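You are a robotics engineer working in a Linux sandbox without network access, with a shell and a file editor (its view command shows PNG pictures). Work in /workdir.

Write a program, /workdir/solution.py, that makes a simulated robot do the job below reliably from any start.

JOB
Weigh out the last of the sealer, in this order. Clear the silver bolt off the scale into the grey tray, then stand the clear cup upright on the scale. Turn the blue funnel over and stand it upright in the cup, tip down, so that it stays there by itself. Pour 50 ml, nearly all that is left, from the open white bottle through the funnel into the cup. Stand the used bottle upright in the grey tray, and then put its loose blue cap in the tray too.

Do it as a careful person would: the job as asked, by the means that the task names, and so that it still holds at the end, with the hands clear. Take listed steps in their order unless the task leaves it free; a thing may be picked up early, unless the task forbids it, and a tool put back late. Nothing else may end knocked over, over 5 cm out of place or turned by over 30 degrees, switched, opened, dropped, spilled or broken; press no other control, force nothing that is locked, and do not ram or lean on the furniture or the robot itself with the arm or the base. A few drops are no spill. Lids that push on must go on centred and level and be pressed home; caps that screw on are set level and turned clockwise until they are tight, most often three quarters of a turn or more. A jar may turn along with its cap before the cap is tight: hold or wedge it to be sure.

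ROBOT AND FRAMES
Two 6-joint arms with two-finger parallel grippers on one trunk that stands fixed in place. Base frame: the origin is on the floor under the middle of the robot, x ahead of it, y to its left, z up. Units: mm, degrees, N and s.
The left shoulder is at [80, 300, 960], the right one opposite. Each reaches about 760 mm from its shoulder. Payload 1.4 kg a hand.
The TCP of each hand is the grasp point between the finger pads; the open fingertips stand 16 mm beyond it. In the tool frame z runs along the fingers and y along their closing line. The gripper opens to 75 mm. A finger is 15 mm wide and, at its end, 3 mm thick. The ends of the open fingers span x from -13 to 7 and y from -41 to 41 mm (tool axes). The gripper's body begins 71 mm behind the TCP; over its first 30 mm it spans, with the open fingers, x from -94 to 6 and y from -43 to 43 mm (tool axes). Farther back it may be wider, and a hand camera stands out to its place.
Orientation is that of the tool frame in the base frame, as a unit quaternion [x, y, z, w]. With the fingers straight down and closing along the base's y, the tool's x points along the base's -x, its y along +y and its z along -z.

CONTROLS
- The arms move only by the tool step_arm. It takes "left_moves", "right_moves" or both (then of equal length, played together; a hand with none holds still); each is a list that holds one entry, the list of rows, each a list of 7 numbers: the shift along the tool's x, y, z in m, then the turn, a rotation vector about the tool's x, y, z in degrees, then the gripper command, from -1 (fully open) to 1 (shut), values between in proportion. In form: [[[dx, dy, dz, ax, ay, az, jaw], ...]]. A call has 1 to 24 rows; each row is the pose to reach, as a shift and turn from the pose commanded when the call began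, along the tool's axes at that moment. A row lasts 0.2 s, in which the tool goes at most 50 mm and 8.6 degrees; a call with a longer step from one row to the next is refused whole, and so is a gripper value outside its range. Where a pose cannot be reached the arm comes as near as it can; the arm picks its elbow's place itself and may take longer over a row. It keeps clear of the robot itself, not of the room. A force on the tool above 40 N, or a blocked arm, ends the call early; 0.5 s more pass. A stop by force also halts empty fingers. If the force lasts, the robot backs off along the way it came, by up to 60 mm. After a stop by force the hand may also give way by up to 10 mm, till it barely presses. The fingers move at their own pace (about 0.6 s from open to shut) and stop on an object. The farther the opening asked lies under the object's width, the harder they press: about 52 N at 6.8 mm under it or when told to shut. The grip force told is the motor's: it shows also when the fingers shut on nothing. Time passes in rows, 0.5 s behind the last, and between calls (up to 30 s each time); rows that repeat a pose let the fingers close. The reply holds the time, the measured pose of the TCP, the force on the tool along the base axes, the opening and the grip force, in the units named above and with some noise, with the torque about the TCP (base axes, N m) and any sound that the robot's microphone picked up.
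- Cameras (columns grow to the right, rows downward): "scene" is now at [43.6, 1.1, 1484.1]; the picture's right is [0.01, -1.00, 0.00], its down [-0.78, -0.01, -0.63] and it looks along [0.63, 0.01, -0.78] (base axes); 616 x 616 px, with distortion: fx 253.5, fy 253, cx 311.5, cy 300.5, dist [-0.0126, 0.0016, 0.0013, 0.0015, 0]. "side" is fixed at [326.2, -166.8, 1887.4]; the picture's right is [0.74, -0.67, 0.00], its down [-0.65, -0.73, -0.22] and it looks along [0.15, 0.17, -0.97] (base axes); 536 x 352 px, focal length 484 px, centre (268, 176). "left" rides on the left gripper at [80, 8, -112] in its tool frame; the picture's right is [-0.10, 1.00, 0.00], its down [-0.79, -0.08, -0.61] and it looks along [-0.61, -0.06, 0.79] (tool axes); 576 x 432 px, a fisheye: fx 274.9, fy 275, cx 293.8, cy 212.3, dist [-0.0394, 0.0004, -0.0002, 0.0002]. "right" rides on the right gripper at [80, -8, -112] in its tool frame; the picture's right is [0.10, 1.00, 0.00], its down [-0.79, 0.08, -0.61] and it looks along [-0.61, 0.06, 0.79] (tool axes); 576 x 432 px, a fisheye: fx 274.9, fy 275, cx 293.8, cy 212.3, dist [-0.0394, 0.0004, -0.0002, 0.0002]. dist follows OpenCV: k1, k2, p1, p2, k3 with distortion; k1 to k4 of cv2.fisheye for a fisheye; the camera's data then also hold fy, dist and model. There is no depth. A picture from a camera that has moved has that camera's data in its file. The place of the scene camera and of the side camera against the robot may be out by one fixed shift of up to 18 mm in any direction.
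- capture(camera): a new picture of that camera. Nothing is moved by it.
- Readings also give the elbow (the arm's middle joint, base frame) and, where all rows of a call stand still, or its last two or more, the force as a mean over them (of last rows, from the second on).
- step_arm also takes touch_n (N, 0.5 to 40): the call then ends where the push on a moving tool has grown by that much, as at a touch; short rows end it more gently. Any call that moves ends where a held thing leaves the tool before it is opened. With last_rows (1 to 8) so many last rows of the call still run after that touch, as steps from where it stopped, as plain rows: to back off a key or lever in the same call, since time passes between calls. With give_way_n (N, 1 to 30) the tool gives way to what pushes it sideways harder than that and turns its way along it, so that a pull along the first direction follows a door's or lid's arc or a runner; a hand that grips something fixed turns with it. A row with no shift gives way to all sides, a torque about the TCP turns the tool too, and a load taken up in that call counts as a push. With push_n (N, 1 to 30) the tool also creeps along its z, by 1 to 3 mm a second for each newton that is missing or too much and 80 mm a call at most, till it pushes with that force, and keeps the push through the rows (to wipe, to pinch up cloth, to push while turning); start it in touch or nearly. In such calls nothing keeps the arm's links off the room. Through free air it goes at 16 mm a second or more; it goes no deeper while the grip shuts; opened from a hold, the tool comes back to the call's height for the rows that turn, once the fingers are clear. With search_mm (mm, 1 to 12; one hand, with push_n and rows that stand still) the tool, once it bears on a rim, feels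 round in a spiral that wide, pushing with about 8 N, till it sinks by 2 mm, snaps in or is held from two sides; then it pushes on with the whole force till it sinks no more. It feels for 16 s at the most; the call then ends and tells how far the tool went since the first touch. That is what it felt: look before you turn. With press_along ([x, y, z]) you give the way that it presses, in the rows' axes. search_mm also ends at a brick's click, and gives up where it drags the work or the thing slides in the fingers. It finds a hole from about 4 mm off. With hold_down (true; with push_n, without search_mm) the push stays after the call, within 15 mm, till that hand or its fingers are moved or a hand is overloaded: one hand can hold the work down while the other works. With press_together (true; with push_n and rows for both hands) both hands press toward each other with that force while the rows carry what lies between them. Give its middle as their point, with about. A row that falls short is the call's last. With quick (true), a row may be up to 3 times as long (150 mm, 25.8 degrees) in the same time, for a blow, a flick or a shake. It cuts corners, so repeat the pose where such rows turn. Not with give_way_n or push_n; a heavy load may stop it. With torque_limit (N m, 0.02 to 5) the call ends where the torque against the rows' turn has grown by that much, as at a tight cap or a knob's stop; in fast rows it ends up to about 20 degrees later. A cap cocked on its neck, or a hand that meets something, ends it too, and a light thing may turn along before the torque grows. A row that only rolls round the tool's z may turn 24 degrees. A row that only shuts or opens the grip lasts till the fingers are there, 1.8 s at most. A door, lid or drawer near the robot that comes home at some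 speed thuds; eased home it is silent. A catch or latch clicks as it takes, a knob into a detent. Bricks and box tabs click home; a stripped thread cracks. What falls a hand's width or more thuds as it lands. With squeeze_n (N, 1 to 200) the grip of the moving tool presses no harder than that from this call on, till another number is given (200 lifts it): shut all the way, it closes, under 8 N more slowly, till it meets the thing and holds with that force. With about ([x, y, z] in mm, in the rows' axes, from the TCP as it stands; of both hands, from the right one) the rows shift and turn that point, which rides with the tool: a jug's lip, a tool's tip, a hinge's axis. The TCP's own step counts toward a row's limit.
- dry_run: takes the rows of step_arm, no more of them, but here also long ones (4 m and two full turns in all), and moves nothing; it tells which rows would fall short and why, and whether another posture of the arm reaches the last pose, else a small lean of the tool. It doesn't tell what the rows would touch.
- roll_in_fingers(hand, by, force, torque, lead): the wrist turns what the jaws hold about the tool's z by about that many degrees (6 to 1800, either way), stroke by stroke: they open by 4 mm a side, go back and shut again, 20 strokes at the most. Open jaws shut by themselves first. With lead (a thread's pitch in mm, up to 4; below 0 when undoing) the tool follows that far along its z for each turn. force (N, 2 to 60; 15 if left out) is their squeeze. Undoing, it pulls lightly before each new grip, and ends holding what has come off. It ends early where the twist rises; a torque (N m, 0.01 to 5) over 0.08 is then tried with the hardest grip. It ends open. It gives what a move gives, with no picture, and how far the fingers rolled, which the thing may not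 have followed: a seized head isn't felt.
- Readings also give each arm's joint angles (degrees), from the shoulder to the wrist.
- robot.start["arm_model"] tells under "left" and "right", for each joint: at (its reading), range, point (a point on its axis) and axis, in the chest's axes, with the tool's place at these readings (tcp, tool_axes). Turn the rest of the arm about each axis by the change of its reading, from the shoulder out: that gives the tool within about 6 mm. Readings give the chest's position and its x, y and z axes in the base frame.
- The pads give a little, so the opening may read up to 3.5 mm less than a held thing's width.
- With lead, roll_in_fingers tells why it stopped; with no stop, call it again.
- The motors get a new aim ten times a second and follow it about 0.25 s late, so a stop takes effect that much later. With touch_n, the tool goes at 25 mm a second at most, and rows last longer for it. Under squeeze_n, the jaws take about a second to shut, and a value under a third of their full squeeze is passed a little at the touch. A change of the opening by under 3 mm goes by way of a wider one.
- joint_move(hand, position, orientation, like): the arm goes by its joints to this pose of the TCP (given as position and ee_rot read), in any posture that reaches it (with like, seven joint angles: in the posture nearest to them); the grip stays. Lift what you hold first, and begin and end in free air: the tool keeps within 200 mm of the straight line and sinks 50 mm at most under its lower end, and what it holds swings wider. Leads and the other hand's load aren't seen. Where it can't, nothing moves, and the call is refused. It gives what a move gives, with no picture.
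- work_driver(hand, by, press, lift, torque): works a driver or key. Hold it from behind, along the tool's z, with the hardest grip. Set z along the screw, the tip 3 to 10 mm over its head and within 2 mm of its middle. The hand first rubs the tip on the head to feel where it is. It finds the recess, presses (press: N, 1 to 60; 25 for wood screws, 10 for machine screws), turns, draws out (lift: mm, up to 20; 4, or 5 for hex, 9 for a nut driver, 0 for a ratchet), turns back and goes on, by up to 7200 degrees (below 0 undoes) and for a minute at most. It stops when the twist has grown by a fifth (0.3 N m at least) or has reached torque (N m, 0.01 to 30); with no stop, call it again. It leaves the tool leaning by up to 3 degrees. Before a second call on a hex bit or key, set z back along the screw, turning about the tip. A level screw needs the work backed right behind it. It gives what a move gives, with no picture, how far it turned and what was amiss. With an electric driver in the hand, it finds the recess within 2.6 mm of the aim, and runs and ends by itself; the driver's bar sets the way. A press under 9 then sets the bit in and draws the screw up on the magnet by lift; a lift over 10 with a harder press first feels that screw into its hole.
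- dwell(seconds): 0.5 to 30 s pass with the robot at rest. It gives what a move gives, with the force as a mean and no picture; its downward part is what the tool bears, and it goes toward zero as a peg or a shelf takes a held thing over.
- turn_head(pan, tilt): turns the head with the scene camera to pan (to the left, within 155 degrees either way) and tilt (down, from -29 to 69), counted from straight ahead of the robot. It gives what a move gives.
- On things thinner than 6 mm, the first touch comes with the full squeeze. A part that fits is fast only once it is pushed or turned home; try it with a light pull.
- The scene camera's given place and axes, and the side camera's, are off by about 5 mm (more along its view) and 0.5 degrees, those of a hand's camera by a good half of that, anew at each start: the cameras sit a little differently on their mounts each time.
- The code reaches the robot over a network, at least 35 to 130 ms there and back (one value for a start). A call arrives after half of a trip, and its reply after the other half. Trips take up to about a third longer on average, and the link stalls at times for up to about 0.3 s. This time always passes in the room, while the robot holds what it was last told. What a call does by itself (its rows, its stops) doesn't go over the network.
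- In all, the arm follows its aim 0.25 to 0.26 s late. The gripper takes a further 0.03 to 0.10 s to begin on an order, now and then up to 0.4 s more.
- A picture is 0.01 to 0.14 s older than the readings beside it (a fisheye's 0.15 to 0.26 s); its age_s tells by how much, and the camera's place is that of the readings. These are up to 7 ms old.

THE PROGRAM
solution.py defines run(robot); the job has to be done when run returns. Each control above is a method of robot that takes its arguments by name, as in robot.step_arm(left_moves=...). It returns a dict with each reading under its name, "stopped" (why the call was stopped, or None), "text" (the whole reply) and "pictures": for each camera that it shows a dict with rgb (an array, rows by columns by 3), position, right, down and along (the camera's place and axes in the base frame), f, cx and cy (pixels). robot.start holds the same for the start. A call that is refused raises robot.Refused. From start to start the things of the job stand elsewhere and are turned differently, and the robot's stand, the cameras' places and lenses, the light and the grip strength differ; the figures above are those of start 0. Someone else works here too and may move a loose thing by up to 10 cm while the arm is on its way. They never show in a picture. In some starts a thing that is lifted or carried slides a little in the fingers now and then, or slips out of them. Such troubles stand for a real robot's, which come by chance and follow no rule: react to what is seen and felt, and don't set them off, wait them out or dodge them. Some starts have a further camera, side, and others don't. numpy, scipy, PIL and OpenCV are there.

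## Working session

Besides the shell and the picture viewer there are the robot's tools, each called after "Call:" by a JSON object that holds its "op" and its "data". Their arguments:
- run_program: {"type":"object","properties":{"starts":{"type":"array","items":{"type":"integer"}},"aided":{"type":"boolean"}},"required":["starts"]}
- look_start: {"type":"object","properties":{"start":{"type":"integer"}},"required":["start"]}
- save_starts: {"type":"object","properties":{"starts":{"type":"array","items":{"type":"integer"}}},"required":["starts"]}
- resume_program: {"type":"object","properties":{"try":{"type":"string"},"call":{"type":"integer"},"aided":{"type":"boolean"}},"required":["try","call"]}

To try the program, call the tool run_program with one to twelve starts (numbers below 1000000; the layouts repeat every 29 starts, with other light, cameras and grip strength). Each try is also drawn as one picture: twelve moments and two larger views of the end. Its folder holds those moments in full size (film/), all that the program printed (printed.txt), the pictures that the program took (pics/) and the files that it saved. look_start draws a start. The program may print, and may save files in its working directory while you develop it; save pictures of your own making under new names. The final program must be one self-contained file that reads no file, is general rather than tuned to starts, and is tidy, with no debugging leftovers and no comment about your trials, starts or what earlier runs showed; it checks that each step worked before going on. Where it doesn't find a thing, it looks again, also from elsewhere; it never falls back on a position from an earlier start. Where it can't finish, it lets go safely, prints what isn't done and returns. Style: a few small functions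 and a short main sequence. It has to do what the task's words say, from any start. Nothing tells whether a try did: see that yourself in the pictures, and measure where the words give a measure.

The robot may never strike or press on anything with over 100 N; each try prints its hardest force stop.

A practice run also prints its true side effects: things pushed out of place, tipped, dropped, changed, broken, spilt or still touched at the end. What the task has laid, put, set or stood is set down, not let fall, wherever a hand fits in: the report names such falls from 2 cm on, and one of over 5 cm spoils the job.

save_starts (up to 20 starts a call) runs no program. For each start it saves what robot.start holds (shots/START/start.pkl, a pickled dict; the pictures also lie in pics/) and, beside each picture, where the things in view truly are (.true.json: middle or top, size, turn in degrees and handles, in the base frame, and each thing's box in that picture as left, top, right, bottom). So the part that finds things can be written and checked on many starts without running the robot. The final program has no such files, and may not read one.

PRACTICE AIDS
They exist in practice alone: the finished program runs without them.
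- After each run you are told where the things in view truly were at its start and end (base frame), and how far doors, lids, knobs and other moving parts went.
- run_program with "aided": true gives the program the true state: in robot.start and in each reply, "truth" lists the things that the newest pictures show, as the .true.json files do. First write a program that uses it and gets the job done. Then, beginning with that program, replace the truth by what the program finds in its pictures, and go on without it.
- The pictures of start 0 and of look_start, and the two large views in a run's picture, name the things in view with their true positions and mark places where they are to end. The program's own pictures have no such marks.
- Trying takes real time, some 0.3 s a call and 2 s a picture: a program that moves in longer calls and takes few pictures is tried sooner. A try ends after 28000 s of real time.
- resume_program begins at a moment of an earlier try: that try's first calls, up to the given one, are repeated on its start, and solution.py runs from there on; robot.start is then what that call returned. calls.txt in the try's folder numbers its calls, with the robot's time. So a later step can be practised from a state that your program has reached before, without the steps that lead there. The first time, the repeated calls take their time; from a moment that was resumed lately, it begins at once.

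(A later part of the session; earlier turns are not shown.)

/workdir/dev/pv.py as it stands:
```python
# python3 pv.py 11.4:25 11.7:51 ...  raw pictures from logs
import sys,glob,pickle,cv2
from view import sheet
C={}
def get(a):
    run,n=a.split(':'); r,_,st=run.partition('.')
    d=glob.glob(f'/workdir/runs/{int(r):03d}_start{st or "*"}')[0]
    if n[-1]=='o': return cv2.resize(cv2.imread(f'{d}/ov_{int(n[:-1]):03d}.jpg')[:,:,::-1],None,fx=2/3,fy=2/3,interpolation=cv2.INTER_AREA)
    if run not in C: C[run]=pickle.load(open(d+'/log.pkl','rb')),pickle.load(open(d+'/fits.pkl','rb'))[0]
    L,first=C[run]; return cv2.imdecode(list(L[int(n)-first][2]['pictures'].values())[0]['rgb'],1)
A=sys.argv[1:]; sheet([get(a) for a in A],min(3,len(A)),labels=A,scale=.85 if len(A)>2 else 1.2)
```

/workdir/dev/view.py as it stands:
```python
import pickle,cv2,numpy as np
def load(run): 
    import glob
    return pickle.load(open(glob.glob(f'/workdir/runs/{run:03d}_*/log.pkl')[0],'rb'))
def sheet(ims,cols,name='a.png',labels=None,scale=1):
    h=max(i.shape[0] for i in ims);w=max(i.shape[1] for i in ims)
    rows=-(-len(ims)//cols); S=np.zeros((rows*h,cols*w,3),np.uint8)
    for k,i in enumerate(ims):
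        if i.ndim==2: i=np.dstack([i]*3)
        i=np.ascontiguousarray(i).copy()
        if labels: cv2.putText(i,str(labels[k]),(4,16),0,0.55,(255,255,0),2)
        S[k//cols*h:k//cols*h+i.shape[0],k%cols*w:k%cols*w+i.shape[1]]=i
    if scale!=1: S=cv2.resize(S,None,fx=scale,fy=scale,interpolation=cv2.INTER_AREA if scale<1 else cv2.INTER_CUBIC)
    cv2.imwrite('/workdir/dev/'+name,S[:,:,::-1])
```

Call:
{"op": "run_program", "data": {"starts": [4,7,26,47,60,3,10,21,15,12,5,6], "aided": true}}

```text
start 4: the program ran to its end; ended at 284 s after 142 calls; force stops 0; side effects: none; picture: runs/012_start4/film.png
truly, at the start (base frame, mm): bolt middle [609.0, 46.0, 827.0], turned -117.0 degrees; scrap tray middle [507.0, -240.0, 822.0], turned -60.0 degrees; mixing cup middle [360.0, 230.0, 835.0], turned -90.0 degrees; kitchen scale pan top [538.0, 100.0, 818.0], turned -90.0 degrees; funnel middle [500.0, 290.0, 862.0], turned -90.0 degrees; laminate sealer bottle middle [321.0, -101.0, 884.0], turned 59.0 degrees; lid middle [360.0, 20.0, 808.0], turned -90.0 degrees; kitchen scale middle [520.0, 100.0, 809.0], turned -90.0 degrees; kitchen scale tare button middle [434.0, 45.0, 819.0], slid to -0.0 (shut 0.0, open 2.0); toggle clamp lever middle [679.0, -247.0, 917.0], turned to -0.0 degrees (shut 0.0, open 62.0); thick router burr middle [600.0, 515.0, 833.0], turned -90.0 degrees; burr stand middle [600.0, 530.0, 815.0], turned -90.0 degrees; slim router burr middle [600.0, 545.0, 833.0], turned -90.0 degrees; medium router burr middle [600.0, 575.0, 833.0], turned -90.0 degrees; spindle tool middle [740.0, 191.0, 867.0], turned 0.0 degrees; carbon offcut middle [765.0, -429.0, 911.0], turned -90.0 degrees
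truly, at the end (base frame, mm): bolt middle [609.0, 46.0, 827.0], turned -117.0 degrees; scrap tray middle [507.0, -240.0, 822.0], turned -60.0 degrees; mixing cup middle [360.0, 230.0, 835.0], turned -90.0 degrees; kitchen scale pan top [538.0, 100.0, 818.0], turned -90.0 degrees; funnel middle [500.0, 290.0, 862.0], turned -90.0 degrees; laminate sealer bottle middle [321.0, -101.0, 884.0], turned 59.0 degrees; lid middle [360.0, 20.0, 808.0], turned -90.0 degrees; toggle clamp lever middle [679.0, -247.0, 917.0], turned to -0.0 degrees (shut 0.0, open 62.0); kitchen scale middle [520.0, 100.0, 809.0], turned -90.0 degrees; kitchen scale tare button middle [434.0, 45.0, 819.0], slid to -0.0 (shut 0.0, open 2.0); burr stand middle [600.0, 530.0, 815.0], turned -90.0 degrees
truly, parts that move: kitchen scale tare button slides from 0 (shut) to 2 (open) mm: -0 at the start, -0 to -0 on the way, -0 at the end; toggle clamp lever turns from 0 (shut) to 62 (open) degrees: -0 at the start, -0 to -0 on the way, -0 at the end; toggle clamp arm turns from -1 (shut) to 100 (open) degrees: 0 at the start, 0 to 0 on the way, 0 at the end
[31] Trouble: the bolt keeps moving
[56] Trouble: the bolt keeps moving
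[81] Trouble: the bolt keeps moving
[107] Trouble: the bolt keeps moving
[132] Trouble: the bolt keeps moving
[142] Not done: clear the bolt into the tray
[142] Not done: stand the cup on the scale
[142] Not done: stand the funnel in the cup
[142] Not done: pour 50 ml
[142] Not done: stand the bottle in the tray
[142] Not done: put the cap in the tray
[142] end cpu 117

start 7: the program ran to its end; ended at 668 s after 525 calls; force stops 0; side effects: none; picture: runs/012_start7/film.png
truly, at the start (base frame, mm): bolt middle [576.0, 133.0, 827.0], turned -15.0 degrees; scrap tray middle [643.0, -197.0, 822.0], turned 90.0 degrees; mixing cup middle [410.0, 230.0, 835.0], turned -90.0 degrees; kitchen scale pan top [588.0, 100.0, 818.0], turned -90.0 degrees; funnel middle [550.0, 290.0, 862.0], turned -90.0 degrees; laminate sealer bottle middle [502.0, -66.0, 884.0], turned -98.0 degrees; lid middle [410.0, 20.0, 808.0], turned -90.0 degrees; kitchen scale tare button middle [484.0, 45.0, 819.0], slid to -0.0 (shut 0.0, open 2.0); toggle clamp lever middle [729.0, -247.0, 917.0], turned to -0.0 degrees (shut 0.0, open 62.0); kitchen scale middle [570.0, 100.0, 809.0], turned -90.0 degrees; thick router burr middle [650.0, 515.0, 833.0], turned -90.0 degrees; burr stand middle [650.0, 530.0, 815.0], turned -90.0 degrees; slim router burr middle [650.0, 545.0, 833.0], turned -90.0 degrees; medium router burr middle [650.0, 575.0, 833.0], turned -90.0 degrees; carbon offcut middle [815.0, -429.0, 911.0], turned -90.0 degrees
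truly, at the end (base frame, mm): bolt middle [643.0, -187.0, 813.0], turned -22.0 degrees; scrap tray middle [642.0, -197.0, 822.0], turned 89.0 degrees; mixing cup middle [572.0, 88.0, 853.0], turned -101.0 degrees; kitchen scale pan top [588.0, 100.0, 818.0], turned -90.0 degrees; funnel middle [565.0, 98.0, 884.0], turned 145.0 degrees; laminate sealer bottle middle [669.0, -145.0, 888.0], turned -113.0 degrees; lid middle [613.0, -236.0, 812.0], turned -126.0 degrees; kitchen scale tare button middle [484.0, 45.0, 819.0], slid to -0.0 (shut 0.0, open 2.0); kitchen scale middle [570.0, 100.0, 809.0], turned -90.0 degrees; thick router burr middle [650.0, 515.0, 833.0], turned -90.0 degrees; toggle clamp lever middle [729.0, -247.0, 917.0], turned to -0.0 degrees (shut 0.0, open 62.0)
truly, parts that move: kitchen scale tare button slides from 0 (shut) to 2 (open) mm: -0 at the start, -0 to -0 on the way, -0 at the end; toggle clamp lever turns from 0 (shut) to 62 (open) degrees: -0 at the start, -0 to -0 on the way, -0 at the end; toggle clamp arm turns from -1 (shut) to 100 (open) degrees: 0 at the start, 0 to 0 on the way, 0 at the end
[462] poured 51
[525] end cpu 150

start 26: the program ran to its end; ended at 383 s after 291 calls; force stops 0; side effects: none; picture: runs/012_start26/film.png
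truly, at the start (base frame, mm): bolt middle [632.0, 49.0, 827.0], turned -172.0 degrees; scrap tray middle [616.0, -326.0, 822.0], turned -174.0 degrees; mixing cup middle [410.0, 180.0, 835.0], turned -90.0 degrees; kitchen scale pan top [588.0, 50.0, 818.0], turned -90.0 degrees; funnel middle [550.0, 240.0, 862.0], turned -90.0 degrees; laminate sealer bottle middle [439.0, -201.0, 884.0], turned 124.0 degrees; lid middle [410.0, -30.0, 808.0], turned -90.0 degrees; thick router burr middle [650.0, 465.0, 833.0], turned -90.0 degrees; kitchen scale middle [570.0, 50.0, 809.0], turned -90.0 degrees; kitchen scale tare button middle [484.0, -5.0, 819.0], slid to -0.0 (shut 0.0, open 2.0); burr stand middle [650.0, 480.0, 815.0], turned -90.0 degrees; toggle clamp lever middle [729.0, -297.0, 917.0], turned to -0.0 degrees (shut 0.0, open 62.0); medium router burr middle [650.0, 525.0, 833.0], turned -90.0 degrees; spindle tool middle [790.0, 141.0, 867.0], turned 0.0 degrees
truly, at the end (base frame, mm): bolt middle [618.0, -344.0, 813.0], turned 116.0 degrees; scrap tray middle [616.0, -326.0, 822.0], turned -174.0 degrees; mixing cup middle [572.0, 38.0, 853.0], turned -98.0 degrees; kitchen scale pan top [588.0, 50.0, 818.0], turned -90.0 degrees; funnel middle [567.0, 51.0, 884.0], turned 120.0 degrees; laminate sealer bottle middle [394.0, 73.0, 884.0], turned 159.0 degrees; lid middle [410.0, -30.0, 808.0], turned -90.0 degrees; toggle clamp lever middle [729.0, -297.0, 917.0], turned to -0.0 degrees (shut 0.0, open 62.0); thick router burr middle [650.0, 465.0, 833.0], turned -90.0 degrees; slim router burr middle [650.0, 495.0, 833.0], turned -90.0 degrees; burr stand middle [650.0, 480.0, 815.0], turned -90.0 degrees; medium router burr middle [650.0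, 525.0, 833.0], turned -90.0 degrees; kitchen scale tare button middle [484.0, -5.0, 819.0], slid to -0.0 (shut 0.0, open 2.0); kitchen scale middle [570.0, 50.0, 809.0], turned -90.0 degrees
truly, parts that move: kitchen scale tare button slides from 0 (shut) to 2 (open) mm: -0 at the start, -0 to -0 on the way, -0 at the end; toggle clamp lever turns from 0 (shut) to 62 (open) degrees: -0 at the start, -0 to -0 on the way, -0 at the end; toggle clamp arm turns from -1 (shut) to 100 (open) degrees: 0 at the start, 0 to 0 on the way, 0 at the end
[239] poured 50
[246] Trouble: no room or no reach to put the bottle down
[253] Trouble: no room or no reach to put the bottle down
[259] Trouble: no room or no reach to put the bottle down
[265] Trouble: no room or no reach to put the bottle down
[271] Trouble: no room or no reach to put the bottle down
[291] Not done: stand the bottle in the tray
[291] Not done: put the cap in the tray
[291] end cpu 82

start 47: the program ran to its end; ended at 556 s after 417 calls; force stops 0; side effects: none; picture: runs/012_start47/film.png
truly, at the start (base frame, mm): bolt middle [632.0, 130.0, 827.0], turned -42.0 degrees; scrap tray middle [619.0, -220.0, 822.0], turned 157.0 degrees; mixing cup middle [460.0, 230.0, 835.0], turned -90.0 degrees; kitchen scale pan top [638.0, 100.0, 818.0], turned -90.0 degrees; funnel middle [600.0, 290.0, 862.0], turned -90.0 degrees; laminate sealer bottle middle [430.0, -198.0, 884.0], turned -73.0 degrees; lid middle [460.0, 20.0, 808.0], turned -90.0 degrees; kitchen scale tare button middle [534.0, 45.0, 819.0], slid to -0.0 (shut 0.0, open 2.0); kitchen scale middle [620.0, 100.0, 809.0], turned -90.0 degrees; thick router burr middle [700.0, 515.0, 833.0], turned -90.0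 degrees; burr stand middle [700.0, 530.0, 815.0], turned -90.0 degrees; toggle clamp lever middle [779.0, -247.0, 917.0], turned to -0.0 degrees (shut 0.0, open 62.0); slim router burr middle [700.0, 545.0, 833.0], turned -90.0 degrees; medium router burr middle [700.0, 575.0, 833.0], turned -90.0 degrees
truly, at the end (base frame, mm): bolt middle [653.0, -207.0, 813.0], turned -34.0 degrees; scrap tray middle [617.0, -222.0, 822.0], turned 157.0 degrees; mixing cup middle [628.0, 88.0, 853.0], turned -99.0 degrees; kitchen scale pan top [638.0, 100.0, 818.0], turned -90.0 degrees; funnel middle [624.0, 99.0, 884.0], turned 121.0 degrees; laminate sealer bottle middle [657.0, -266.0, 888.0], turned -42.0 degrees; lid middle [569.0, -204.0, 812.0], turned -163.0 degrees; kitchen scale tare button middle [534.0, 45.0, 819.0], slid to -0.0 (shut 0.0, open 2.0)
truly, parts that move: kitchen scale tare button slides from 0 (shut) to 2 (open) mm: -0 at the start, -0 to -0 on the way, -0 at the end; toggle clamp lever turns from 0 (shut) to 62 (open) degrees: -0 at the start, -0 to -0 on the way, -0 at the end; toggle clamp arm turns from -1 (shut) to 100 (open) degrees: 0 at the start, 0 to 0 on the way, 0 at the end
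[15] Trouble: the bolt is out of sight
[364] poured 50
[417] end cpu 120

start 60: the program ran to its end; ended at 717 s after 557 calls; force stops 4, the hardest at 40 N; side effects: none; picture: runs/012_start60/film.png
truly, at the start (base frame, mm): bolt middle [606.0, 85.0, 827.0], turned 62.0 degrees; scrap tray middle [662.0, -266.0, 822.0], turned -71.0 degrees; mixing cup middle [460.0, 180.0, 835.0], turned -90.0 degrees; kitchen scale pan top [638.0, 50.0, 818.0], turned -90.0 degrees; funnel middle [600.0, 240.0, 862.0], turned -90.0 degrees; laminate sealer bottle middle [418.0, -211.0, 884.0], turned -84.0 degrees; lid middle [460.0, -30.0, 808.0], turned -90.0 degrees; kitchen scale tare button middle [534.0, -5.0, 819.0], slid to -0.0 (shut 0.0, open 2.0); kitchen scale middle [620.0, 50.0, 809.0], turned -90.0 degrees; thick router burr middle [700.0, 465.0, 833.0], turned -90.0 degrees; burr stand middle [700.0, 480.0, 815.0], turned -90.0 degrees; slim router burr middle [700.0, 495.0, 833.0], turned -90.0 degrees; medium router burr middle [700.0, 525.0, 833.0], turned -90.0 degrees; toggle clamp lever middle [779.0, -297.0, 917.0], turned to -0.0 degrees (shut 0.0, open 62.0)
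truly, at the end (base frame, mm): bolt middle [661.0, -257.0, 813.0], turned -10.0 degrees; scrap tray middle [660.0, -267.0, 822.0], turned -71.0 degrees; mixing cup middle [636.0, 35.0, 853.0], turned -97.0 degrees; kitchen scale pan top [638.0, 50.0, 818.0], turned -90.0 degrees; funnel middle [633.0, 45.0, 884.0], turned 124.0 degrees; laminate sealer bottle middle [673.0, -211.0, 888.0], turned -73.0 degrees; lid middle [649.0, -312.0, 812.0], turned -111.0 degrees
truly, parts that move: kitchen scale tare button slides from 0 (shut) to 2 (open) mm: -0 at the start, -0 to -0 on the way, -0 at the end; toggle clamp lever turns from 0 (shut) to 62 (open) degrees: -0 at the start, -0 to -0 on the way, -0 at the end; toggle clamp arm turns from -1 (shut) to 100 (open) degrees: 0 at the start, 0 to 0 on the way, 0 at the end
[22] STOP stopped in row 13 (left hand): the force on the tool passed its limit at 40 N (the readings are from after the stop); the commanded pose is now the measured one
[22] Trouble: the left arm stopped: stopped in row 13 (left hand): the force on the tool passed its limit at 40 N (the readings are from after the stop); the commanded pose is now the measured one
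[26] STOP stopped in row 2 (left hand): the force on the tool passed its limit at 40 N (the readings are from after the stop); the commanded pose is now the measured one
[34] STOP stopped (left hand): the force on the tool passed its limit at 40 N (the readings are from after the stop); the commanded pose is now the measured one
[38] Trouble: the bolt is out of sight
[56] STOP stopped in row 3 (left hand): the force on the tool passed its limit at 40 N (the readings are from after the stop); the commanded pose is now the measured one
[56] Trouble: the left arm stopped: stopped in row 3 (left hand): the force on the tool passed its limit at 40 N (the readings are from after the stop); the commanded pose is now the measured one
[478] poured 50
[557] end cpu 141

start 3: the program ran to its end; ended at 317 s after 208 calls; force stops 0; side effects: none; picture: runs/012_start3/film.png
truly, at the start (base frame, mm): bolt middle [544.0, -66.0, 827.0], turned -9.0 degrees; scrap tray middle [562.0, -365.0, 822.0], turned 72.0 degrees; mixing cup middle [360.0, 130.0, 835.0], turned -90.0 degrees; kitchen scale pan top [538.0, 0.0, 818.0], turned -90.0 degrees; funnel middle [500.0, 190.0, 862.0], turned -90.0 degrees; laminate sealer bottle middle [309.0, -224.0, 884.0], turned -108.0 degrees; lid middle [360.0, -80.0, 808.0], turned -90.0 degrees; thick router burr middle [600.0, 415.0, 833.0], turned -90.0 degrees; burr stand middle [600.0, 430.0, 815.0], turned -90.0 degrees; slim router burr middle [600.0, 445.0, 833.0], turned -90.0 degrees; kitchen scale tare button middle [434.0, -55.0, 819.0], slid to -0.0 (shut 0.0, open 2.0); medium router burr middle [600.0, 475.0, 833.0], turned -90.0 degrees; toggle clamp lever middle [679.0, -347.0, 917.0], turned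 to -0.0 degrees (shut 0.0, open 62.0); kitchen scale middle [520.0, 0.0, 809.0], turned -90.0 degrees; spindle tool middle [740.0, 91.0, 867.0], turned 0.0 degrees; black router burr middle [740.0, -69.0, 850.0], turned 0.0 degrees
truly, at the end (base frame, mm): bolt middle [522.0, -405.0, 813.0], turned 60.0 degrees; scrap tray middle [562.0, -365.0, 822.0], turned 72.0 degrees; mixing cup middle [522.0, -11.0, 853.0], turned -94.0 degrees; kitchen scale pan top [538.0, 0.0, 818.0], turned -90.0 degrees; funnel middle [523.0, 0.0, 884.0], turned 95.0 degrees; laminate sealer bottle middle [309.0, -224.0, 884.0], turned -108.0 degrees; lid middle [360.0, -80.0, 808.0], turned -90.0 degrees; thick router burr middle [600.0, 415.0, 833.0], turned -90.0 degrees; toggle clamp lever middle [679.0, -347.0, 917.0], turned to -0.0 degrees (shut 0.0, open 62.0); slim router burr middle [600.0, 445.0, 833.0], turned -90.0 degrees; burr stand middle [600.0, 430.0, 815.0], turned -90.0 degrees; medium router burr middle [600.0, 475.0, 833.0], turned -90.0 degrees; kitchen scale tare button middle [434.0, -55.0, 819.0], slid to -0.0 (shut 0.0, open 2.0)
truly, parts that move: kitchen scale tare button slides from 0 (shut) to 2 (open) mm: -0 at the start, -0 to -0 on the way, -0 at the end; toggle clamp lever turns from 0 (shut) to 62 (open) degrees: -0 at the start, -0 to -0 on the way, -0 at the end; toggle clamp arm turns from -1 (shut) to 100 (open) degrees: 0 at the start, 0 to 0 on the way, 0 at the end
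[130] Trouble: the right arm stopped: out of reach
[147] Trouble: the right arm stopped: out of reach
[164] Trouble: the right arm stopped: out of reach
[181] Trouble: the right arm stopped: out of reach
[198] Trouble: the right arm stopped: out of reach
[208] Not done: pour 50 ml
[208] Not done: stand the bottle in the tray
[208] Not done: put the cap in the tray
[208] end cpu 57

start 10: the program ran to its end; ended at 681 s after 501 calls; force stops 0; side effects: spilled 6 ml or g; something was spilt; picture: runs/012_start10/film.png
truly, at the start (base frame, mm): bolt middle [538.0, 38.0, 827.0], turned -15.0 degrees; scrap tray middle [601.0, -188.0, 822.0], turned -178.0 degrees; mixing cup middle [410.0, 180.0, 835.0], turned -90.0 degrees; kitchen scale pan top [588.0, 50.0, 818.0], turned -90.0 degrees; funnel middle [550.0, 240.0, 862.0], turned -90.0 degrees; laminate sealer bottle middle [449.0, -168.0, 884.0], turned 5.0 degrees; lid middle [410.0, -30.0, 808.0], turned -90.0 degrees; thick router burr middle [650.0, 465.0, 833.0], turned -90.0 degrees; kitchen scale middle [570.0, 50.0, 809.0], turned -90.0 degrees; kitchen scale tare button middle [484.0, -5.0, 819.0], slid to -0.0 (shut 0.0, open 2.0); burr stand middle [650.0, 480.0, 815.0], turned -90.0 degrees; toggle clamp lever middle [729.0, -297.0, 917.0], turned to -0.0 degrees (shut 0.0, open 62.0); spindle tool middle [790.0, 141.0, 867.0], turned 0.0 degrees
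truly, at the end (base frame, mm): bolt middle [637.0, -211.0, 813.0], turned 8.0 degrees; scrap tray middle [598.0, -192.0, 822.0], turned -177.0 degrees; mixing cup middle [570.0, 40.0, 853.0], turned -95.0 degrees; kitchen scale pan top [588.0, 50.0, 818.0], turned -90.0 degrees; funnel middle [566.0, 53.0, 884.0], turned 126.0 degrees; laminate sealer bottle middle [628.0, -168.0, 888.0], turned 0.0 degrees; lid middle [545.0, -203.0, 812.0], turned -115.0 degrees; toggle clamp lever middle [729.0, -297.0, 917.0], turned to -0.0 degrees (shut 0.0, open 62.0); thick router burr middle [650.0, 465.0, 833.0], turned -90.0 degrees
truly, parts that move: kitchen scale tare button slides from 0 (shut) to 2 (open) mm: -0 at the start, -0 to -0 on the way, -0 at the end; toggle clamp lever turns from 0 (shut) to 62 (open) degrees: -0 at the start, -0 to -0 on the way, -0 at the end; toggle clamp arm turns from -1 (shut) to 100 (open) degrees: 0 at the start, 0 to 0 on the way, 0 at the end
[27] Trouble: the bolt is out of sight
[53] Trouble: the bolt is out of sight
[448] poured 50
[501] end cpu 159

start 21: the program ran to its end; ended at 562 s after 410 calls; force stops 0; side effects: none; picture: runs/012_start21/film.png
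truly, at the start (base frame, mm): bolt middle [667.0, 96.0, 827.0], turned 72.0 degrees; scrap tray middle [621.0, -249.0, 822.0], turned 101.0 degrees; mixing cup middle [410.0, 230.0, 835.0], turned -90.0 degrees; kitchen scale pan top [588.0, 100.0, 818.0], turned -90.0 degrees; funnel middle [550.0, 290.0, 862.0], turned -90.0 degrees; laminate sealer bottle middle [398.0, -171.0, 884.0], turned -4.0 degrees; lid middle [410.0, 20.0, 808.0], turned -90.0 degrees; kitchen scale tare button middle [484.0, 45.0, 819.0], slid to -0.0 (shut 0.0, open 2.0); toggle clamp lever middle [729.0, -247.0, 917.0], turned to -0.0 degrees (shut 0.0, open 62.0); kitchen scale middle [570.0, 100.0, 809.0], turned -90.0 degrees; thick router burr middle [650.0, 515.0, 833.0], turned -90.0 degrees; burr stand middle [650.0, 530.0, 815.0], turned -90.0 degrees; slim router burr middle [650.0, 545.0, 833.0], turned -90.0 degrees; medium router burr middle [650.0, 575.0, 833.0], turned -90.0 degrees; carbon offcut middle [815.0, -429.0, 911.0], turned -90.0 degrees
truly, at the end (base frame, mm): bolt middle [610.0, -261.0, 811.0], turned -1.0 degrees; scrap tray middle [618.0, -255.0, 822.0], turned 100.0 degrees; mixing cup middle [572.0, 90.0, 853.0], turned -101.0 degrees; kitchen scale pan top [588.0, 100.0, 818.0], turned -90.0 degrees; funnel middle [568.0, 102.0, 884.0], turned 135.0 degrees; laminate sealer bottle middle [585.0, -209.0, 888.0], turned -5.0 degrees; lid middle [603.0, -309.0, 812.0], turned -133.0 degrees; kitchen scale tare button middle [484.0, 45.0, 819.0], slid to -0.0 (shut 0.0, open 2.0); kitchen scale middle [570.0, 100.0, 809.0], turned -90.0 degrees; toggle clamp lever middle [729.0, -247.0, 917.0], turned to -0.0 degrees (shut 0.0, open 62.0); thick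 router burr middle [650.0, 515.0, 833.0], turned -90.0 degrees
truly, parts that move: kitchen scale tare button slides from 0 (shut) to 2 (open) mm: -0 at the start, -0 to -0 on the way, -0 at the end; toggle clamp lever turns from 0 (shut) to 62 (open) degrees: -0 at the start, -0 to -0 on the way, -0 at the end; toggle clamp arm turns from -1 (shut) to 100 (open) degrees: 0 at the start, 0 to 0 on the way, 0 at the end
[55] STOP stopped in row 8 (right hand): the held thing left the tool; the commanded pose is now the measured one
[55] Trouble: the right arm stopped: stopped in row 8 (right hand): the held thing left the tool; the commanded pose is now the measured one
[349] poured 50
[410] end cpu 107

start 15: the program ran to its end; ended at 548 s after 413 calls; force stops 0; side effects: none; picture: runs/012_start15/film.png
truly, at the start (base frame, mm): bolt middle [516.0, 18.0, 827.0], turned 46.0 degrees; scrap tray middle [576.0, -317.0, 822.0], turned -69.0 degrees; mixing cup middle [360.0, 180.0, 835.0], turned -90.0 degrees; kitchen scale pan top [538.0, 50.0, 818.0], turned -90.0 degrees; funnel middle [500.0, 240.0, 862.0], turned -90.0 degrees; laminate sealer bottle middle [426.0, -253.0, 884.0], turned 3.0 degrees; lid middle [360.0, -30.0, 808.0], turned -90.0 degrees; burr stand middle [600.0, 480.0, 815.0], turned -90.0 degrees; slim router burr middle [600.0, 495.0, 833.0], turned -90.0 degrees; kitchen scale middle [520.0, 50.0, 809.0], turned -90.0 degrees; medium router burr middle [600.0, 525.0, 833.0], turned -90.0 degrees; kitchen scale tare button middle [434.0, -5.0, 819.0], slid to -0.0 (shut 0.0, open 2.0); spindle tool middle [740.0, 141.0, 867.0], turned 0.0 degrees; toggle clamp lever middle [679.0, -297.0, 917.0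], turned to -0.0 degrees (shut 0.0, open 62.0)
truly, at the end (base frame, mm): bolt middle [570.0, -321.0, 813.0], turned 12.0 degrees; scrap tray middle [578.0, -317.0, 822.0], turned -68.0 degrees; mixing cup middle [522.0, 38.0, 853.0], turned -99.0 degrees; kitchen scale pan top [538.0, 50.0, 818.0], turned -90.0 degrees; funnel middle [519.0, 50.0, 884.0], turned 112.0 degrees; laminate sealer bottle middle [539.0, -279.0, 888.0], turned 0.0 degrees; lid middle [575.0, -383.0, 812.0], turned -126.0 degrees; toggle clamp lever middle [679.0, -297.0, 917.0], turned to -0.0 degrees (shut 0.0, open 62.0); thick router burr middle [600.0, 465.0, 833.0], turned -90.0 degrees; slim router burr middle [600.0, 495.0, 833.0], turned -90.0 degrees; burr stand middle [600.0, 480.0, 815.0], turned -90.0 degrees; medium router burr middle [600.0, 525.0, 833.0], turned -90.0 degrees; kitchen scale middle [520.0, 50.0, 809.0], turned -90.0 degrees; kitchen scale tare button middle [434.0, -5.0, 819.0], slid to -0.0 (shut 0.0, open 2.0)
truly, parts that move: kitchen scale tare button slides from 0 (shut) to 2 (open) mm: -0 at the start, -0 to -0 on the way, -0 at the end; toggle clamp lever turns from 0 (shut) to 62 (open) degrees: -0 at the start, -0 to -0 on the way, -0 at the end; toggle clamp arm turns from -1 (shut) to 100 (open) degrees: 0 at the start, 0 to 0 on the way, 0 at the end
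[349] poured 50
[413] end cpu 120

start 12: the program ran to its end; ended at 526 s after 437 calls; force stops 0; side effects: none; picture: runs/012_start12/film.png
truly, at the start (base frame, mm): bolt middle [567.0, 18.0, 827.0], turned 157.0 degrees; scrap tray middle [652.0, -230.0, 822.0], turned -95.0 degrees; mixing cup middle [460.0, 180.0, 835.0], turned -90.0 degrees; kitchen scale pan top [638.0, 50.0, 818.0], turned -90.0 degrees; funnel middle [600.0, 240.0, 862.0], turned -90.0 degrees; laminate sealer bottle middle [466.0, -177.0, 884.0], turned -22.0 degrees; lid middle [460.0, -30.0, 808.0], turned -90.0 degrees; kitchen scale tare button middle [534.0, -5.0, 819.0], slid to -0.0 (shut 0.0, open 2.0); kitchen scale middle [620.0, 50.0, 809.0], turned -90.0 degrees; thick router burr middle [700.0, 465.0, 833.0], turned -90.0 degrees; burr stand middle [700.0, 480.0, 815.0], turned -90.0 degrees; slim router burr middle [700.0, 495.0, 833.0], turned -90.0 degrees; medium router burr middle [700.0, 525.0, 833.0], turned -90.0 degrees; toggle clamp lever middle [779.0, -297.0, 917.0], turned to -0.0 degrees (shut 0.0, open 62.0)
truly, at the end (base frame, mm): bolt middle [668.0, -245.0, 813.0], turned -176.0 degrees; scrap tray middle [652.0, -230.0, 822.0], turned -95.0 degrees; mixing cup middle [621.0, 38.0, 853.0], turned -104.0 degrees; kitchen scale pan top [638.0, 50.0, 818.0], turned -90.0 degrees; funnel middle [619.0, 52.0, 884.0], turned 117.0 degrees; laminate sealer bottle middle [416.0, 41.0, 884.0], turned -1.0 degrees; lid middle [460.0, -30.0, 808.0], turned -90.0 degrees
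truly, parts that move: kitchen scale tare button slides from 0 (shut) to 2 (open) mm: -0 at the start, -0 to -0 on the way, -0 at the end; toggle clamp lever turns from 0 (shut) to 62 (open) degrees: -0 at the start, -0 to -0 on the way, -0 at the end; toggle clamp arm turns from -1 (shut) to 100 (open) degrees: 0 at the start, 0 to 0 on the way, 0 at the end
[364] poured 51
[371] Trouble: no room or no reach to put the bottle down
[382] Trouble: no room or no reach to put the bottle down
[392] Trouble: no room or no reach to put the bottle down
[402] Trouble: no room or no reach to put the bottle down
[412] Trouble: no room or no reach to put the bottle down
[437] Not done: stand the bottle in the tray
[437] Not done: put the cap in the tray
[437] end cpu 123

start 5: the program ran to its end; ended at 467 s after 364 calls; force stops 0; side effects: none; picture: runs/012_start5/film.png
truly, at the start (base frame, mm): bolt middle [571.0, 42.0, 827.0], turned -131.0 degrees; scrap tray middle [574.0, -325.0, 822.0], turned -137.0 degrees; mixing cup middle [410.0, 180.0, 835.0], turned -90.0 degrees; kitchen scale pan top [588.0, 50.0, 818.0], turned -90.0 degrees; funnel middle [550.0, 240.0, 862.0], turned -90.0 degrees; laminate sealer bottle middle [381.0, -127.0, 884.0], turned 118.0 degrees; lid middle [410.0, -30.0, 808.0], turned -90.0 degrees; kitchen scale middle [570.0, 50.0, 809.0], turned -90.0 degrees; kitchen scale tare button middle [484.0, -5.0, 819.0], slid to -0.0 (shut 0.0, open 2.0); burr stand middle [650.0, 480.0, 815.0], turned -90.0 degrees; toggle clamp lever middle [729.0, -297.0, 917.0], turned to -0.0 degrees (shut 0.0, open 62.0); medium router burr middle [650.0, 525.0, 833.0], turned -90.0 degrees; spindle tool middle [790.0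, 141.0, 867.0], turned 0.0 degrees
truly, at the end (base frame, mm): bolt middle [610.0, -344.0, 813.0], turned -154.0 degrees; scrap tray middle [573.0, -325.0, 822.0], turned -137.0 degrees; mixing cup middle [572.0, 39.0, 853.0], turned -98.0 degrees; kitchen scale pan top [588.0, 50.0, 818.0], turned -90.0 degrees; funnel middle [567.0, 49.0, 884.0], turned 127.0 degrees; laminate sealer bottle middle [593.0, -292.0, 888.0], turned 72.0 degrees; lid middle [536.0, -361.0, 812.0], turned -90.0 degrees; toggle clamp lever middle [729.0, -297.0, 917.0], turned to -0.0 degrees (shut 0.0, open 62.0); thick router burr middle [650.0, 465.0, 833.0], turned -90.0 degrees; slim router burr middle [650.0, 495.0, 833.0], turned -90.0 degrees
truly, parts that move: kitchen scale tare button slides from 0 (shut) to 2 (open) mm: -0 at the start, -0 to -0 on the way, -0 at the end; toggle clamp lever turns from 0 (shut) to 62 (open) degrees: -0 at the start, -0 to -0 on the way, -0 at the end; toggle clamp arm turns from -1 (shut) to 100 (open) degrees: 0 at the start, 0 to 0 on the way, 0 at the end
[313] poured 50
[364] end cpu 99

start 6: the program ran to its end; ended at 430 s after 322 calls; force stops 0; side effects: none; picture: runs/012_start6/film.png
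truly, at the start (base frame, mm): bolt middle [559.0, 34.0, 827.0], turned -136.0 degrees; scrap tray middle [629.0, -295.0, 822.0], turned -82.0 degrees; mixing cup middle [410.0, 180.0, 835.0], turned -90.0 degrees; kitchen scale pan top [588.0, 50.0, 818.0], turned -90.0 degrees; funnel middle [550.0, 240.0, 862.0], turned -90.0 degrees; laminate sealer bottle middle [399.0, -225.0, 884.0], turned -59.0 degrees; lid middle [410.0, -30.0, 808.0], turned -90.0 degrees; toggle clamp lever middle [729.0, -297.0, 917.0], turned to -0.0 degrees (shut 0.0, open 62.0); kitchen scale tare button middle [484.0, -5.0, 819.0], slid to -0.0 (shut 0.0, open 2.0); kitchen scale middle [570.0, 50.0, 809.0], turned -90.0 degrees; burr stand middle [650.0, 480.0, 815.0], turned -90.0 degrees; slim router burr middle [650.0, 495.0, 833.0], turned -90.0 degrees; medium router burr middle [650.0, 525.0, 833.0], turned -90.0 degrees; toggle clamp arm middle [868.0, -297.0, 916.0], turned to 0.0 degrees (shut -1.0, open 100.0); carbon offcut middle [815.0, -479.0, 911.0], turned -90.0 degrees; black router burr middle [790.0, -19.0, 850.0], turned 0.0 degrees
truly, at the end (base frame, mm): bolt middle [619.0, -298.0, 813.0], turned 179.0 degrees; scrap tray middle [629.0, -295.0, 822.0], turned -82.0 degrees; mixing cup middle [572.0, 37.0, 853.0], turned -98.0 degrees; kitchen scale pan top [588.0, 50.0, 818.0], turned -90.0 degrees; funnel middle [568.0, 49.0, 884.0], turned 119.0 degrees; laminate sealer bottle middle [591.0, -244.0, 888.0], turned -81.0 degrees; lid middle [609.0, -349.0, 812.0], turned -134.0 degrees; thick router burr middle [650.0, 465.0, 833.0], turned -90.0 degrees; toggle clamp lever middle [729.0, -297.0, 917.0], turned to -0.0 degrees (shut 0.0, open 62.0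); slim router burr middle [650.0, 495.0, 833.0], turned -90.0 degrees; burr stand middle [650.0, 480.0, 815.0], turned -90.0 degrees; medium router burr middle [650.0, 525.0, 833.0], turned -90.0 degrees; kitchen scale tare button middle [484.0, -5.0, 819.0], slid to -0.0 (shut 0.0, open 2.0); kitchen scale middle [570.0, 50.0, 809.0], turned -90.0 degrees
truly, parts that move: toggle clamp lever turns from 0 (shut) to 62 (open) degrees: -0 at the start, -0 to -0 on the way, -0 at the end; kitchen scale tare button slides from 0 (shut) to 2 (open) mm: -0 at the start, -0 to -0 on the way, -0 at the end; toggle clamp arm turns from -1 (shut) to 100 (open) degrees: 0 at the start, 0 to 0 on the way, 0 at the end
[264] poured 50
[322] end cpu 97
```

```bash
cd /workdir/dev; python3 ev.py 12; sed -n 1,60p ../runs/012_start4/trace.txt | cut -c1-250
```

```text
_start10 |CLEAR_BOLT |CLEAR_BOLT |CLEAR_BOLT r+bolt(8) [93]boltv[1,0,0] t2>0 [94]bolt[-4,-1,0] [94]tray[-4,-1,0] |STAND_CUP l+cup(61) [128]cupv[-2,0,-2] t4>0 |STAND_FUNNEL l+funnel(16) r+funnel(8) |SEAT_FUNNEL |POUR r+bottle(63) [206]bottle[2,1,0] |STOW_BOTTLE [464]bottle[-6,-3,-2] t5>0 |STOW_CAP r+cap(32) [493]bottle[3,0,0] [494]bolt[1,-2,0] [494]tray[1,-3,0] [494]bottle[0,-2,0] [494]capv[1,-4,0] END funnel 179.0 cup [  0. -10.] 

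_start12 |CLEAR_BOLT r+bolt(8) [20]bolt[0,-1,0] t0>5 [32]boltv[0,-1,0] t6>0 |STAND_CUP [43]cup[21,70,0] l+cup(61) |STAND_FUNNEL l+funnel(16) r+funnel(8) |SEAT_FUNNEL |POUR r+bottle(64) [148]bottle[0,2,0] |STOW_BOTTLE |STOW_BOTTLE |STOW_BOTTLE |STOW_BOTTLE |STOW_BOTTLE [431]bottlev[-3,-3,-1] t4>1 END funnel 179.0 cup [  1. -12.] 

_start15 |CLEAR_BOLT [13]bolt[65,7,0] r+bolt(8) [40]boltv[1,0,0] t2>0 |STAND_CUP l+cup(62) |STAND_FUNNEL l+funnel(16) r+funnel(7) |SEAT_FUNNEL |POUR r+bottle(65) |STOW_BOTTLE [365]bottlev[-4,-1,-1] t3>0 |STOW_CAP r+cap(33) [390]tray[2,0,0] [391]bolt[2,0,0] [391]bottle[2,0,0] [401]capv[1,-4,-4] END funnel 179.0 cup [  1. -12.] 

_start21 |CLEAR_BOLT l+bolt(57) [24]bolt[0,-2,0] r+bolt(8) |CLEAR_BOLT r+bolt(8) [96]tray[-2,0,0] |STAND_CUP l+cup(61) |STAND_FUNNEL l+funnel(17) r+funnel(6) |SEAT_FUNNEL |POUR r+bottle(64) [231]cup[0,2,0] [231]funnel[0,3,0] |STOW_BOTTLE [367]bottlev[-4,0,-1] t3>0 |STOW_CAP r+cap(33) [388]cap[-2,2,0] [399]bolt[0,-4,0] [399]tray[1,-5,0] [399]bottle[0,-6,0] [399]capv[0,-4,0] [400]bolt[-2,-1,0] [400]tray[-2,-1,0] [400]cap[-2,-1,0] END funnel 179.0 cup [  2. -10.] 

_start26 |CLEAR_BOLT r+bolt(8) [21]bolt[0,0,0] t0>4 [31]boltv[0,0,0] t4>0 |STAND_CUP l+cup(61) |STAND_FUNNEL l+funnel(17) r+funnel(8) |SEAT_FUNNEL [116]cup[2,0,0] |POUR r+bottle(64) |STOW_BOTTLE |STOW_BOTTLE |STOW_BOTTLE |STOW_BOTTLE |STOW_BOTTLE [285]bottlev[-3,-5,-1] t3>0 END funnel 179.0 cup [  2. -12.] 

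2_start3 |CLEAR_BOLT r+bolt(8) [29]boltv[0,0,0] t2>0 |STAND_CUP l+cup(62) |STAND_FUNNEL l+funnel(16) r+funnel(7) |SEAT_FUNNEL |POUR |POUR |POUR |POUR |POUR END funnel 179.0 cup [  1. -11.] 

2_start4 |CLEAR_BOLT |CLEAR_BOLT |CLEAR_BOLT |CLEAR_BOLT |CLEAR_BOLT END funnel 0.0 cup [-160.  130.] 

_start47 |CLEAR_BOLT [13]bolt[-75,-20,0] |CLEAR_BOLT r+bolt(57) [46]bolt[0,-2,0] |STAND_CUP l+cup(61) [78]cup[0,2,0] |STAND_FUNNEL l+funnel(16) [107]funnel[0,-2,1] r+funnel(8) |SEAT_FUNNEL [142]cup[3,1,-1] |POUR r+bottle(65) |STOW_BOTTLE [380]bottlev[-3,-5,-1] t4>0 [381]bottle[-2,0,0] |STOW_CAP r+cap(33) [410]tray[-2,-2,0] [410]capv[-1,-2,0] END funnel 179.0 cup [  8. -12.] 

2_start5 |CLEAR_BOLT r+bolt(8) [35]boltv[0,0,0] t2>0 |STAND_CUP l+cup(61) |STAND_FUNNEL l+funnel(16) r+funnel(5) |SEAT_FUNNEL [122]cup[2,1,-1] |POUR r+bottle(65) |STOW_BOTTLE |STOW_CAP r+cap(33) END funnel 179.0 cup [  2. -11.] 

2_start6 |CLEAR_BOLT r+bolt(8) |STAND_CUP l+cup(61) [56]cup[-1,-2,0] |STAND_FUNNEL l+funnel(16) r+funnel(8) |SEAT_FUNNEL |POUR r+bottle(65) |STOW_BOTTLE [279]bottlev[-5,-1,-1] t3>0 |STOW_CAP r+cap(33) [300]cap[-1,2,0] END funnel 180.0 cup [  2. -13.] 

_start60 |CLEAR_BOLT |CLEAR_BOLT |CLEAR_BOLT |CLEAR_BOLT l+bolt(56) [103]boltv[0,0,0] t2>0 r+bolt(8) [137]boltv[1,-1,0] t2>0 [138]bolt[-3,0,0] |STAND_CUP [151]cup[0,-2,0] [154]cup[0,-2,0] l+cup(61) [159]cup[-1,-4,0] [181]cupv[-2,0,-6] |STAND_FUNNEL l+funnel(14) [203]funnel[-1,-7,1] r+funnel(5) |SEAT_FUNNEL [250]cup[2,1,0] |POUR r+bottle(64) |STOW_BOTTLE [505]bottlev[-4,-1,-1] t3>0 |STOW_CAP r+cap(32) [532]cap[-1,2,0] [546]tray[-2,-1,0] END funnel 179.0 cup [ 15. -15.] 

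2_start7 |CLEAR_BOLT l+bolt(8) r+bolt(8) [75]bolt[0,1,0] t1>4 [89]boltv[1,1,0] t4>0 |STAND_CUP l+cup(61) |STAND_FUNNEL l+funnel(17) [135]funnel[0,-2,1] r+funnel(8) |SEAT_FUNNEL |POUR r+bottle(65) [195]bottle[1,-2,0] |STOW_BOTTLE [480]bottlev[-5,0,-1] t4>0 |STOW_CAP r+cap(32) [515]bolt[-2,-1,0] END funnel 179.0 cup [  2. -12.] 

[1] moved [-0.1  0.4  0.3] [ 0.2 -0.4  0.1]
[2] moved [ 0.5 -0.3  0. ] [-0.1 -0.2 -0.1]
[4] locate scale 1 50 0.71 [0. 0. 0.] False
[4] locate funnel 1 50 0.69 [-2.3 -5.5  0.5] False
[4] locate bottle 1 50 0.50 [3.5 4.6 0. ] False
[4] locate tray 1 50 0.56 [-6.9 12.2  0.5] False
[4] locate cap 1 50 0.78 [2.6 2.1 0. ] False
[4] locate cup 1 50 0.87 [-0.3 -4.1  0. ] False
[8] locate tray 3 9 0.72 [ 1.1 -1.7  0.5] False
[8] locate bolt 3 4 0.30 [-14.1 -11.1  -0.5] 177
[11] look l err [-7.5  3.8 -7.3] [-0.5  3.  -0.7] gap 75.0 sca 0.77/1.0 (0 0 0); tra 0.83/1.0 (1 -2 1); fun 0.82/1.0 (0 0 1); bot 0.58/1.0 (-0 -1 0); cap 0.85/1.0 (0 -0 0); cup 0.81/1.0 (-1 1 0)
[13] look r err [-10.2   6.4   1.7] [ 1.4  0.2 -3.9] gap 75.0 sca 0.72/0.8 (0 0 0); tra 0.66/1.0 (1 -2 1); fun 0.57/1.0 (-0 0 1); bot 0.50/1.0 (-0 -0 0); cup 0.95/1.0 (-1 1 0)
[13] locate bolt 3 4 0.28 [-7.8 -4.8 -0.5] -3
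[13] locate bolt 3 50 0.55 [-331.4   25.2  -18.5] 39
[13] == clear_bolt cpu 32
[14] moved [-1.7  0.6 -0.2] [-0.1  0.1 -0.1]
[16] locate bolt 1 9 0.67 [-398.4  160.2  -18.5] 123
[16] look r err [-8.1  6.3  0.8] [ 2.9 -0.  -3.5] gap 75.0 sca 0.76/0.8 (0 0 0); tra 0.67/0.5 (2 -2 1); fun 0.69/0.2 (0 0 1); bot 0.46/1.0 (-0 -0 0); cap 0.74/1.0 (1 -1 0); cup 0.80/0.9 (-1 -0 0); bol 0.06/1.0 (-398 160 -18)
[17] moved [ 0.8 -0.9 -0.9] [-0.2 -0.1 -0.3]
[19] locate bolt 1 9 0.60 [-337.2  209.8  -18.5] 204
[19] look r err [-10.3   1.7   0.5] [-0.1  2.  -4. ] gap 75.0 fun 0.73/0.8 (0 1 1); cup 0.78/1.0 (-1 -0 0); bol 0.28/1.0 (-337 210 -18)
[20] moved [ 0.9 -1.   0.4] [-0.2 -0.1  0. ]
[22] locate bolt 1 9 0.43 [-331.3  209.8  -18.5] 21
[22] look r err [-11.6   2.9   0.1] [ 0.2  2.1 -3.8] gap 36.0 fun 0.75/0.9 (0 0 1); cup 0.75/1.0 (-1 -1 0); bol 0.11/1.0 (-331 209 -18)
[23] moved [ 0.5 -0.9  1.3] [-0.1 -0.1 -0. ]
[25] locate bolt 1 9 0.34 [-408.1  264.5  -18.5] -87
[25] look r err [-11.    3.2  -0.5] [ 0.1  2.1 -4. ] gap 36.0 fun 0.68/0.8 (-0 1 1); cup 0.64/0.9 (-1 -0 0); bol 0.03/1.0 (-408 265 -18)
[26] moved [-2.8 -1.2 -0.7] [-0.3  0.1  0. ]
[28] locate bolt 1 9 0.62 [-394.3  249.9  -18.5] 120
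[28] look r err [-11.2   3.3  -1. ] [ 1.2  2.5 -3.5] gap 75.0 fun 0.77/0.6 (0 1 1); cup 0.69/1.0 (-1 0 0); bol 0.05/1.0 (-394 250 -18)
[29] moved [-0.2 -2.  -5. ] [-0.8 -0.1 -0.1]
[31] locate bolt 1 9 0.54 [-336.3  297.   -18.5] 201
[31] look r err [-11.5   2.1  -0.7] [-0.2  2.6 -3.6] gap 75.0 fun 0.84/0.3 (0 1 1); cup 0.75/0.5 (-1 -0 0); bol 0.25/1.0 (-336 297 -18)
[31] Trouble: the bolt keeps moving
[38] moved [0.9 0.4 0.5] [0.  0.1 0.3]
[39] moved [-2.8  0.3 -1.6] [ 0.1 -0.  -0. ]
[41] == clear_bolt cpu 56
[42] moved [ 0.  -0.  -0.1] [-0.4 -0.3 -0.1]
[44] locate bolt 1 9 0.40 [-441.3  365.   -18.5] 222
[44] look l err [-8.8  6.6 -5.5] [ 0.   4.3 -0.5] gap 36.0 fun 0.77/0.9 (0 1 1); cup 0.66/0.5 (-1 0 0); bol 0.01/1.0 (-441 365 -18)
[45] moved [-0.8 -0.1  0.7] [ 0.1 -0.3 -0.3]
[47] locate bolt 1 9 0.65 [-454.3  409.   -18.5] 216
[47] look l err [-5.3 -5.5 -5.9] [-2.8  2.9 -0.7] gap 36.0 bol 0.19/1.0 (-454 409 -18)
[48] moved [0.3 0.8 0.2] [ 0.3 -0.5 -0. ]
[50] locate bolt 1 9 0.56 [-362.3  409.   -18.5] -60
[50] look l err [-3.6 -6.8 -7.5] [-3.1  2.5 -0.7] gap 36.0 bol 0.03/1.0 (-362 409 -18)
[51] moved [-0.4 -0.2 -2.2] [-0.5  0.1  0. ]
[53] locate bolt 1 9 0.62 [-400.3  499.   -18.5] 120
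[53] look l err [-3.5 -8.7 -8.3] [-3.1  2.  -0.7] gap 36.0 sca 0.67/0.8; tra 0.74/0.9 (2 -2 1); fun 0.77/0.6 (0 0 1); bot 0.68/0.3 (-0 -0 0); cap 0.83/1.0 (0 -1 0); cup 0.59/1.0 (-1 0 0); bol 0.09/1.0 (-400 499 -18)
[54] moved [ 0.4  0.8 -3.8] [-0.7  0.1  0.1]
[56] locate bolt 1 9 0.45 [-444.2  572.8  -18.5] 114
[56] look l err [  0.4 -11.7  -7.2] [-3.9  0.5 -0.6] gap 36.0 sca 0.63/0.8; tra 0.73/0.9 (2 -2 1); fun 0.80/1.0 (1 -0 1); bot 0.75/0.2 (0 -0 0); cap 0.83/1.0 (0 -1 0); cup 0.51/1.0 (-1 0 0); bol 0.06/1.0 (-444 573 -18)
[56] Trouble: the bolt keeps moving
[60] moved [ 0.7  0.5 -2.6] [-0.5 -0.   0. ]
[64] moved [-1.7  1.5  1.2] [ 0.1 -0.6  0.2]
[66] == clear_bolt cpu 73
[67] moved [-1.6  0.5 -2.3] [-0.4  0.2 -0.2]
[69] locate bolt 1 9 0.38 [-455.2  726.7  -18.5] 165
[69] look l err [  2.8 -12.5  -7.2] [-4.1 -0.5 -0.6] gap 36.0 sca 0.56/0.7; tra 0.60/0.9 (2 -2 1); fun 0.80/1.0 (1 -0 1); bot 0.64/1.0 (0 -0 0); cap 0.83/1.0 (0 -1 0); cup 0.54/1.0 (-1 0 0); bol 0.20/1.0 (-455 727 -18)
[70] moved [ 1.3  1.1 -1.4] [-0.1  0.1 -0. ]
```

```bash
cd /workdir/dev; python3 pv.py 12.4:4 12.4:6 12.4:8 12.4:11 12.4:13 12.4:16 && echo ok
```

```text
ok
```

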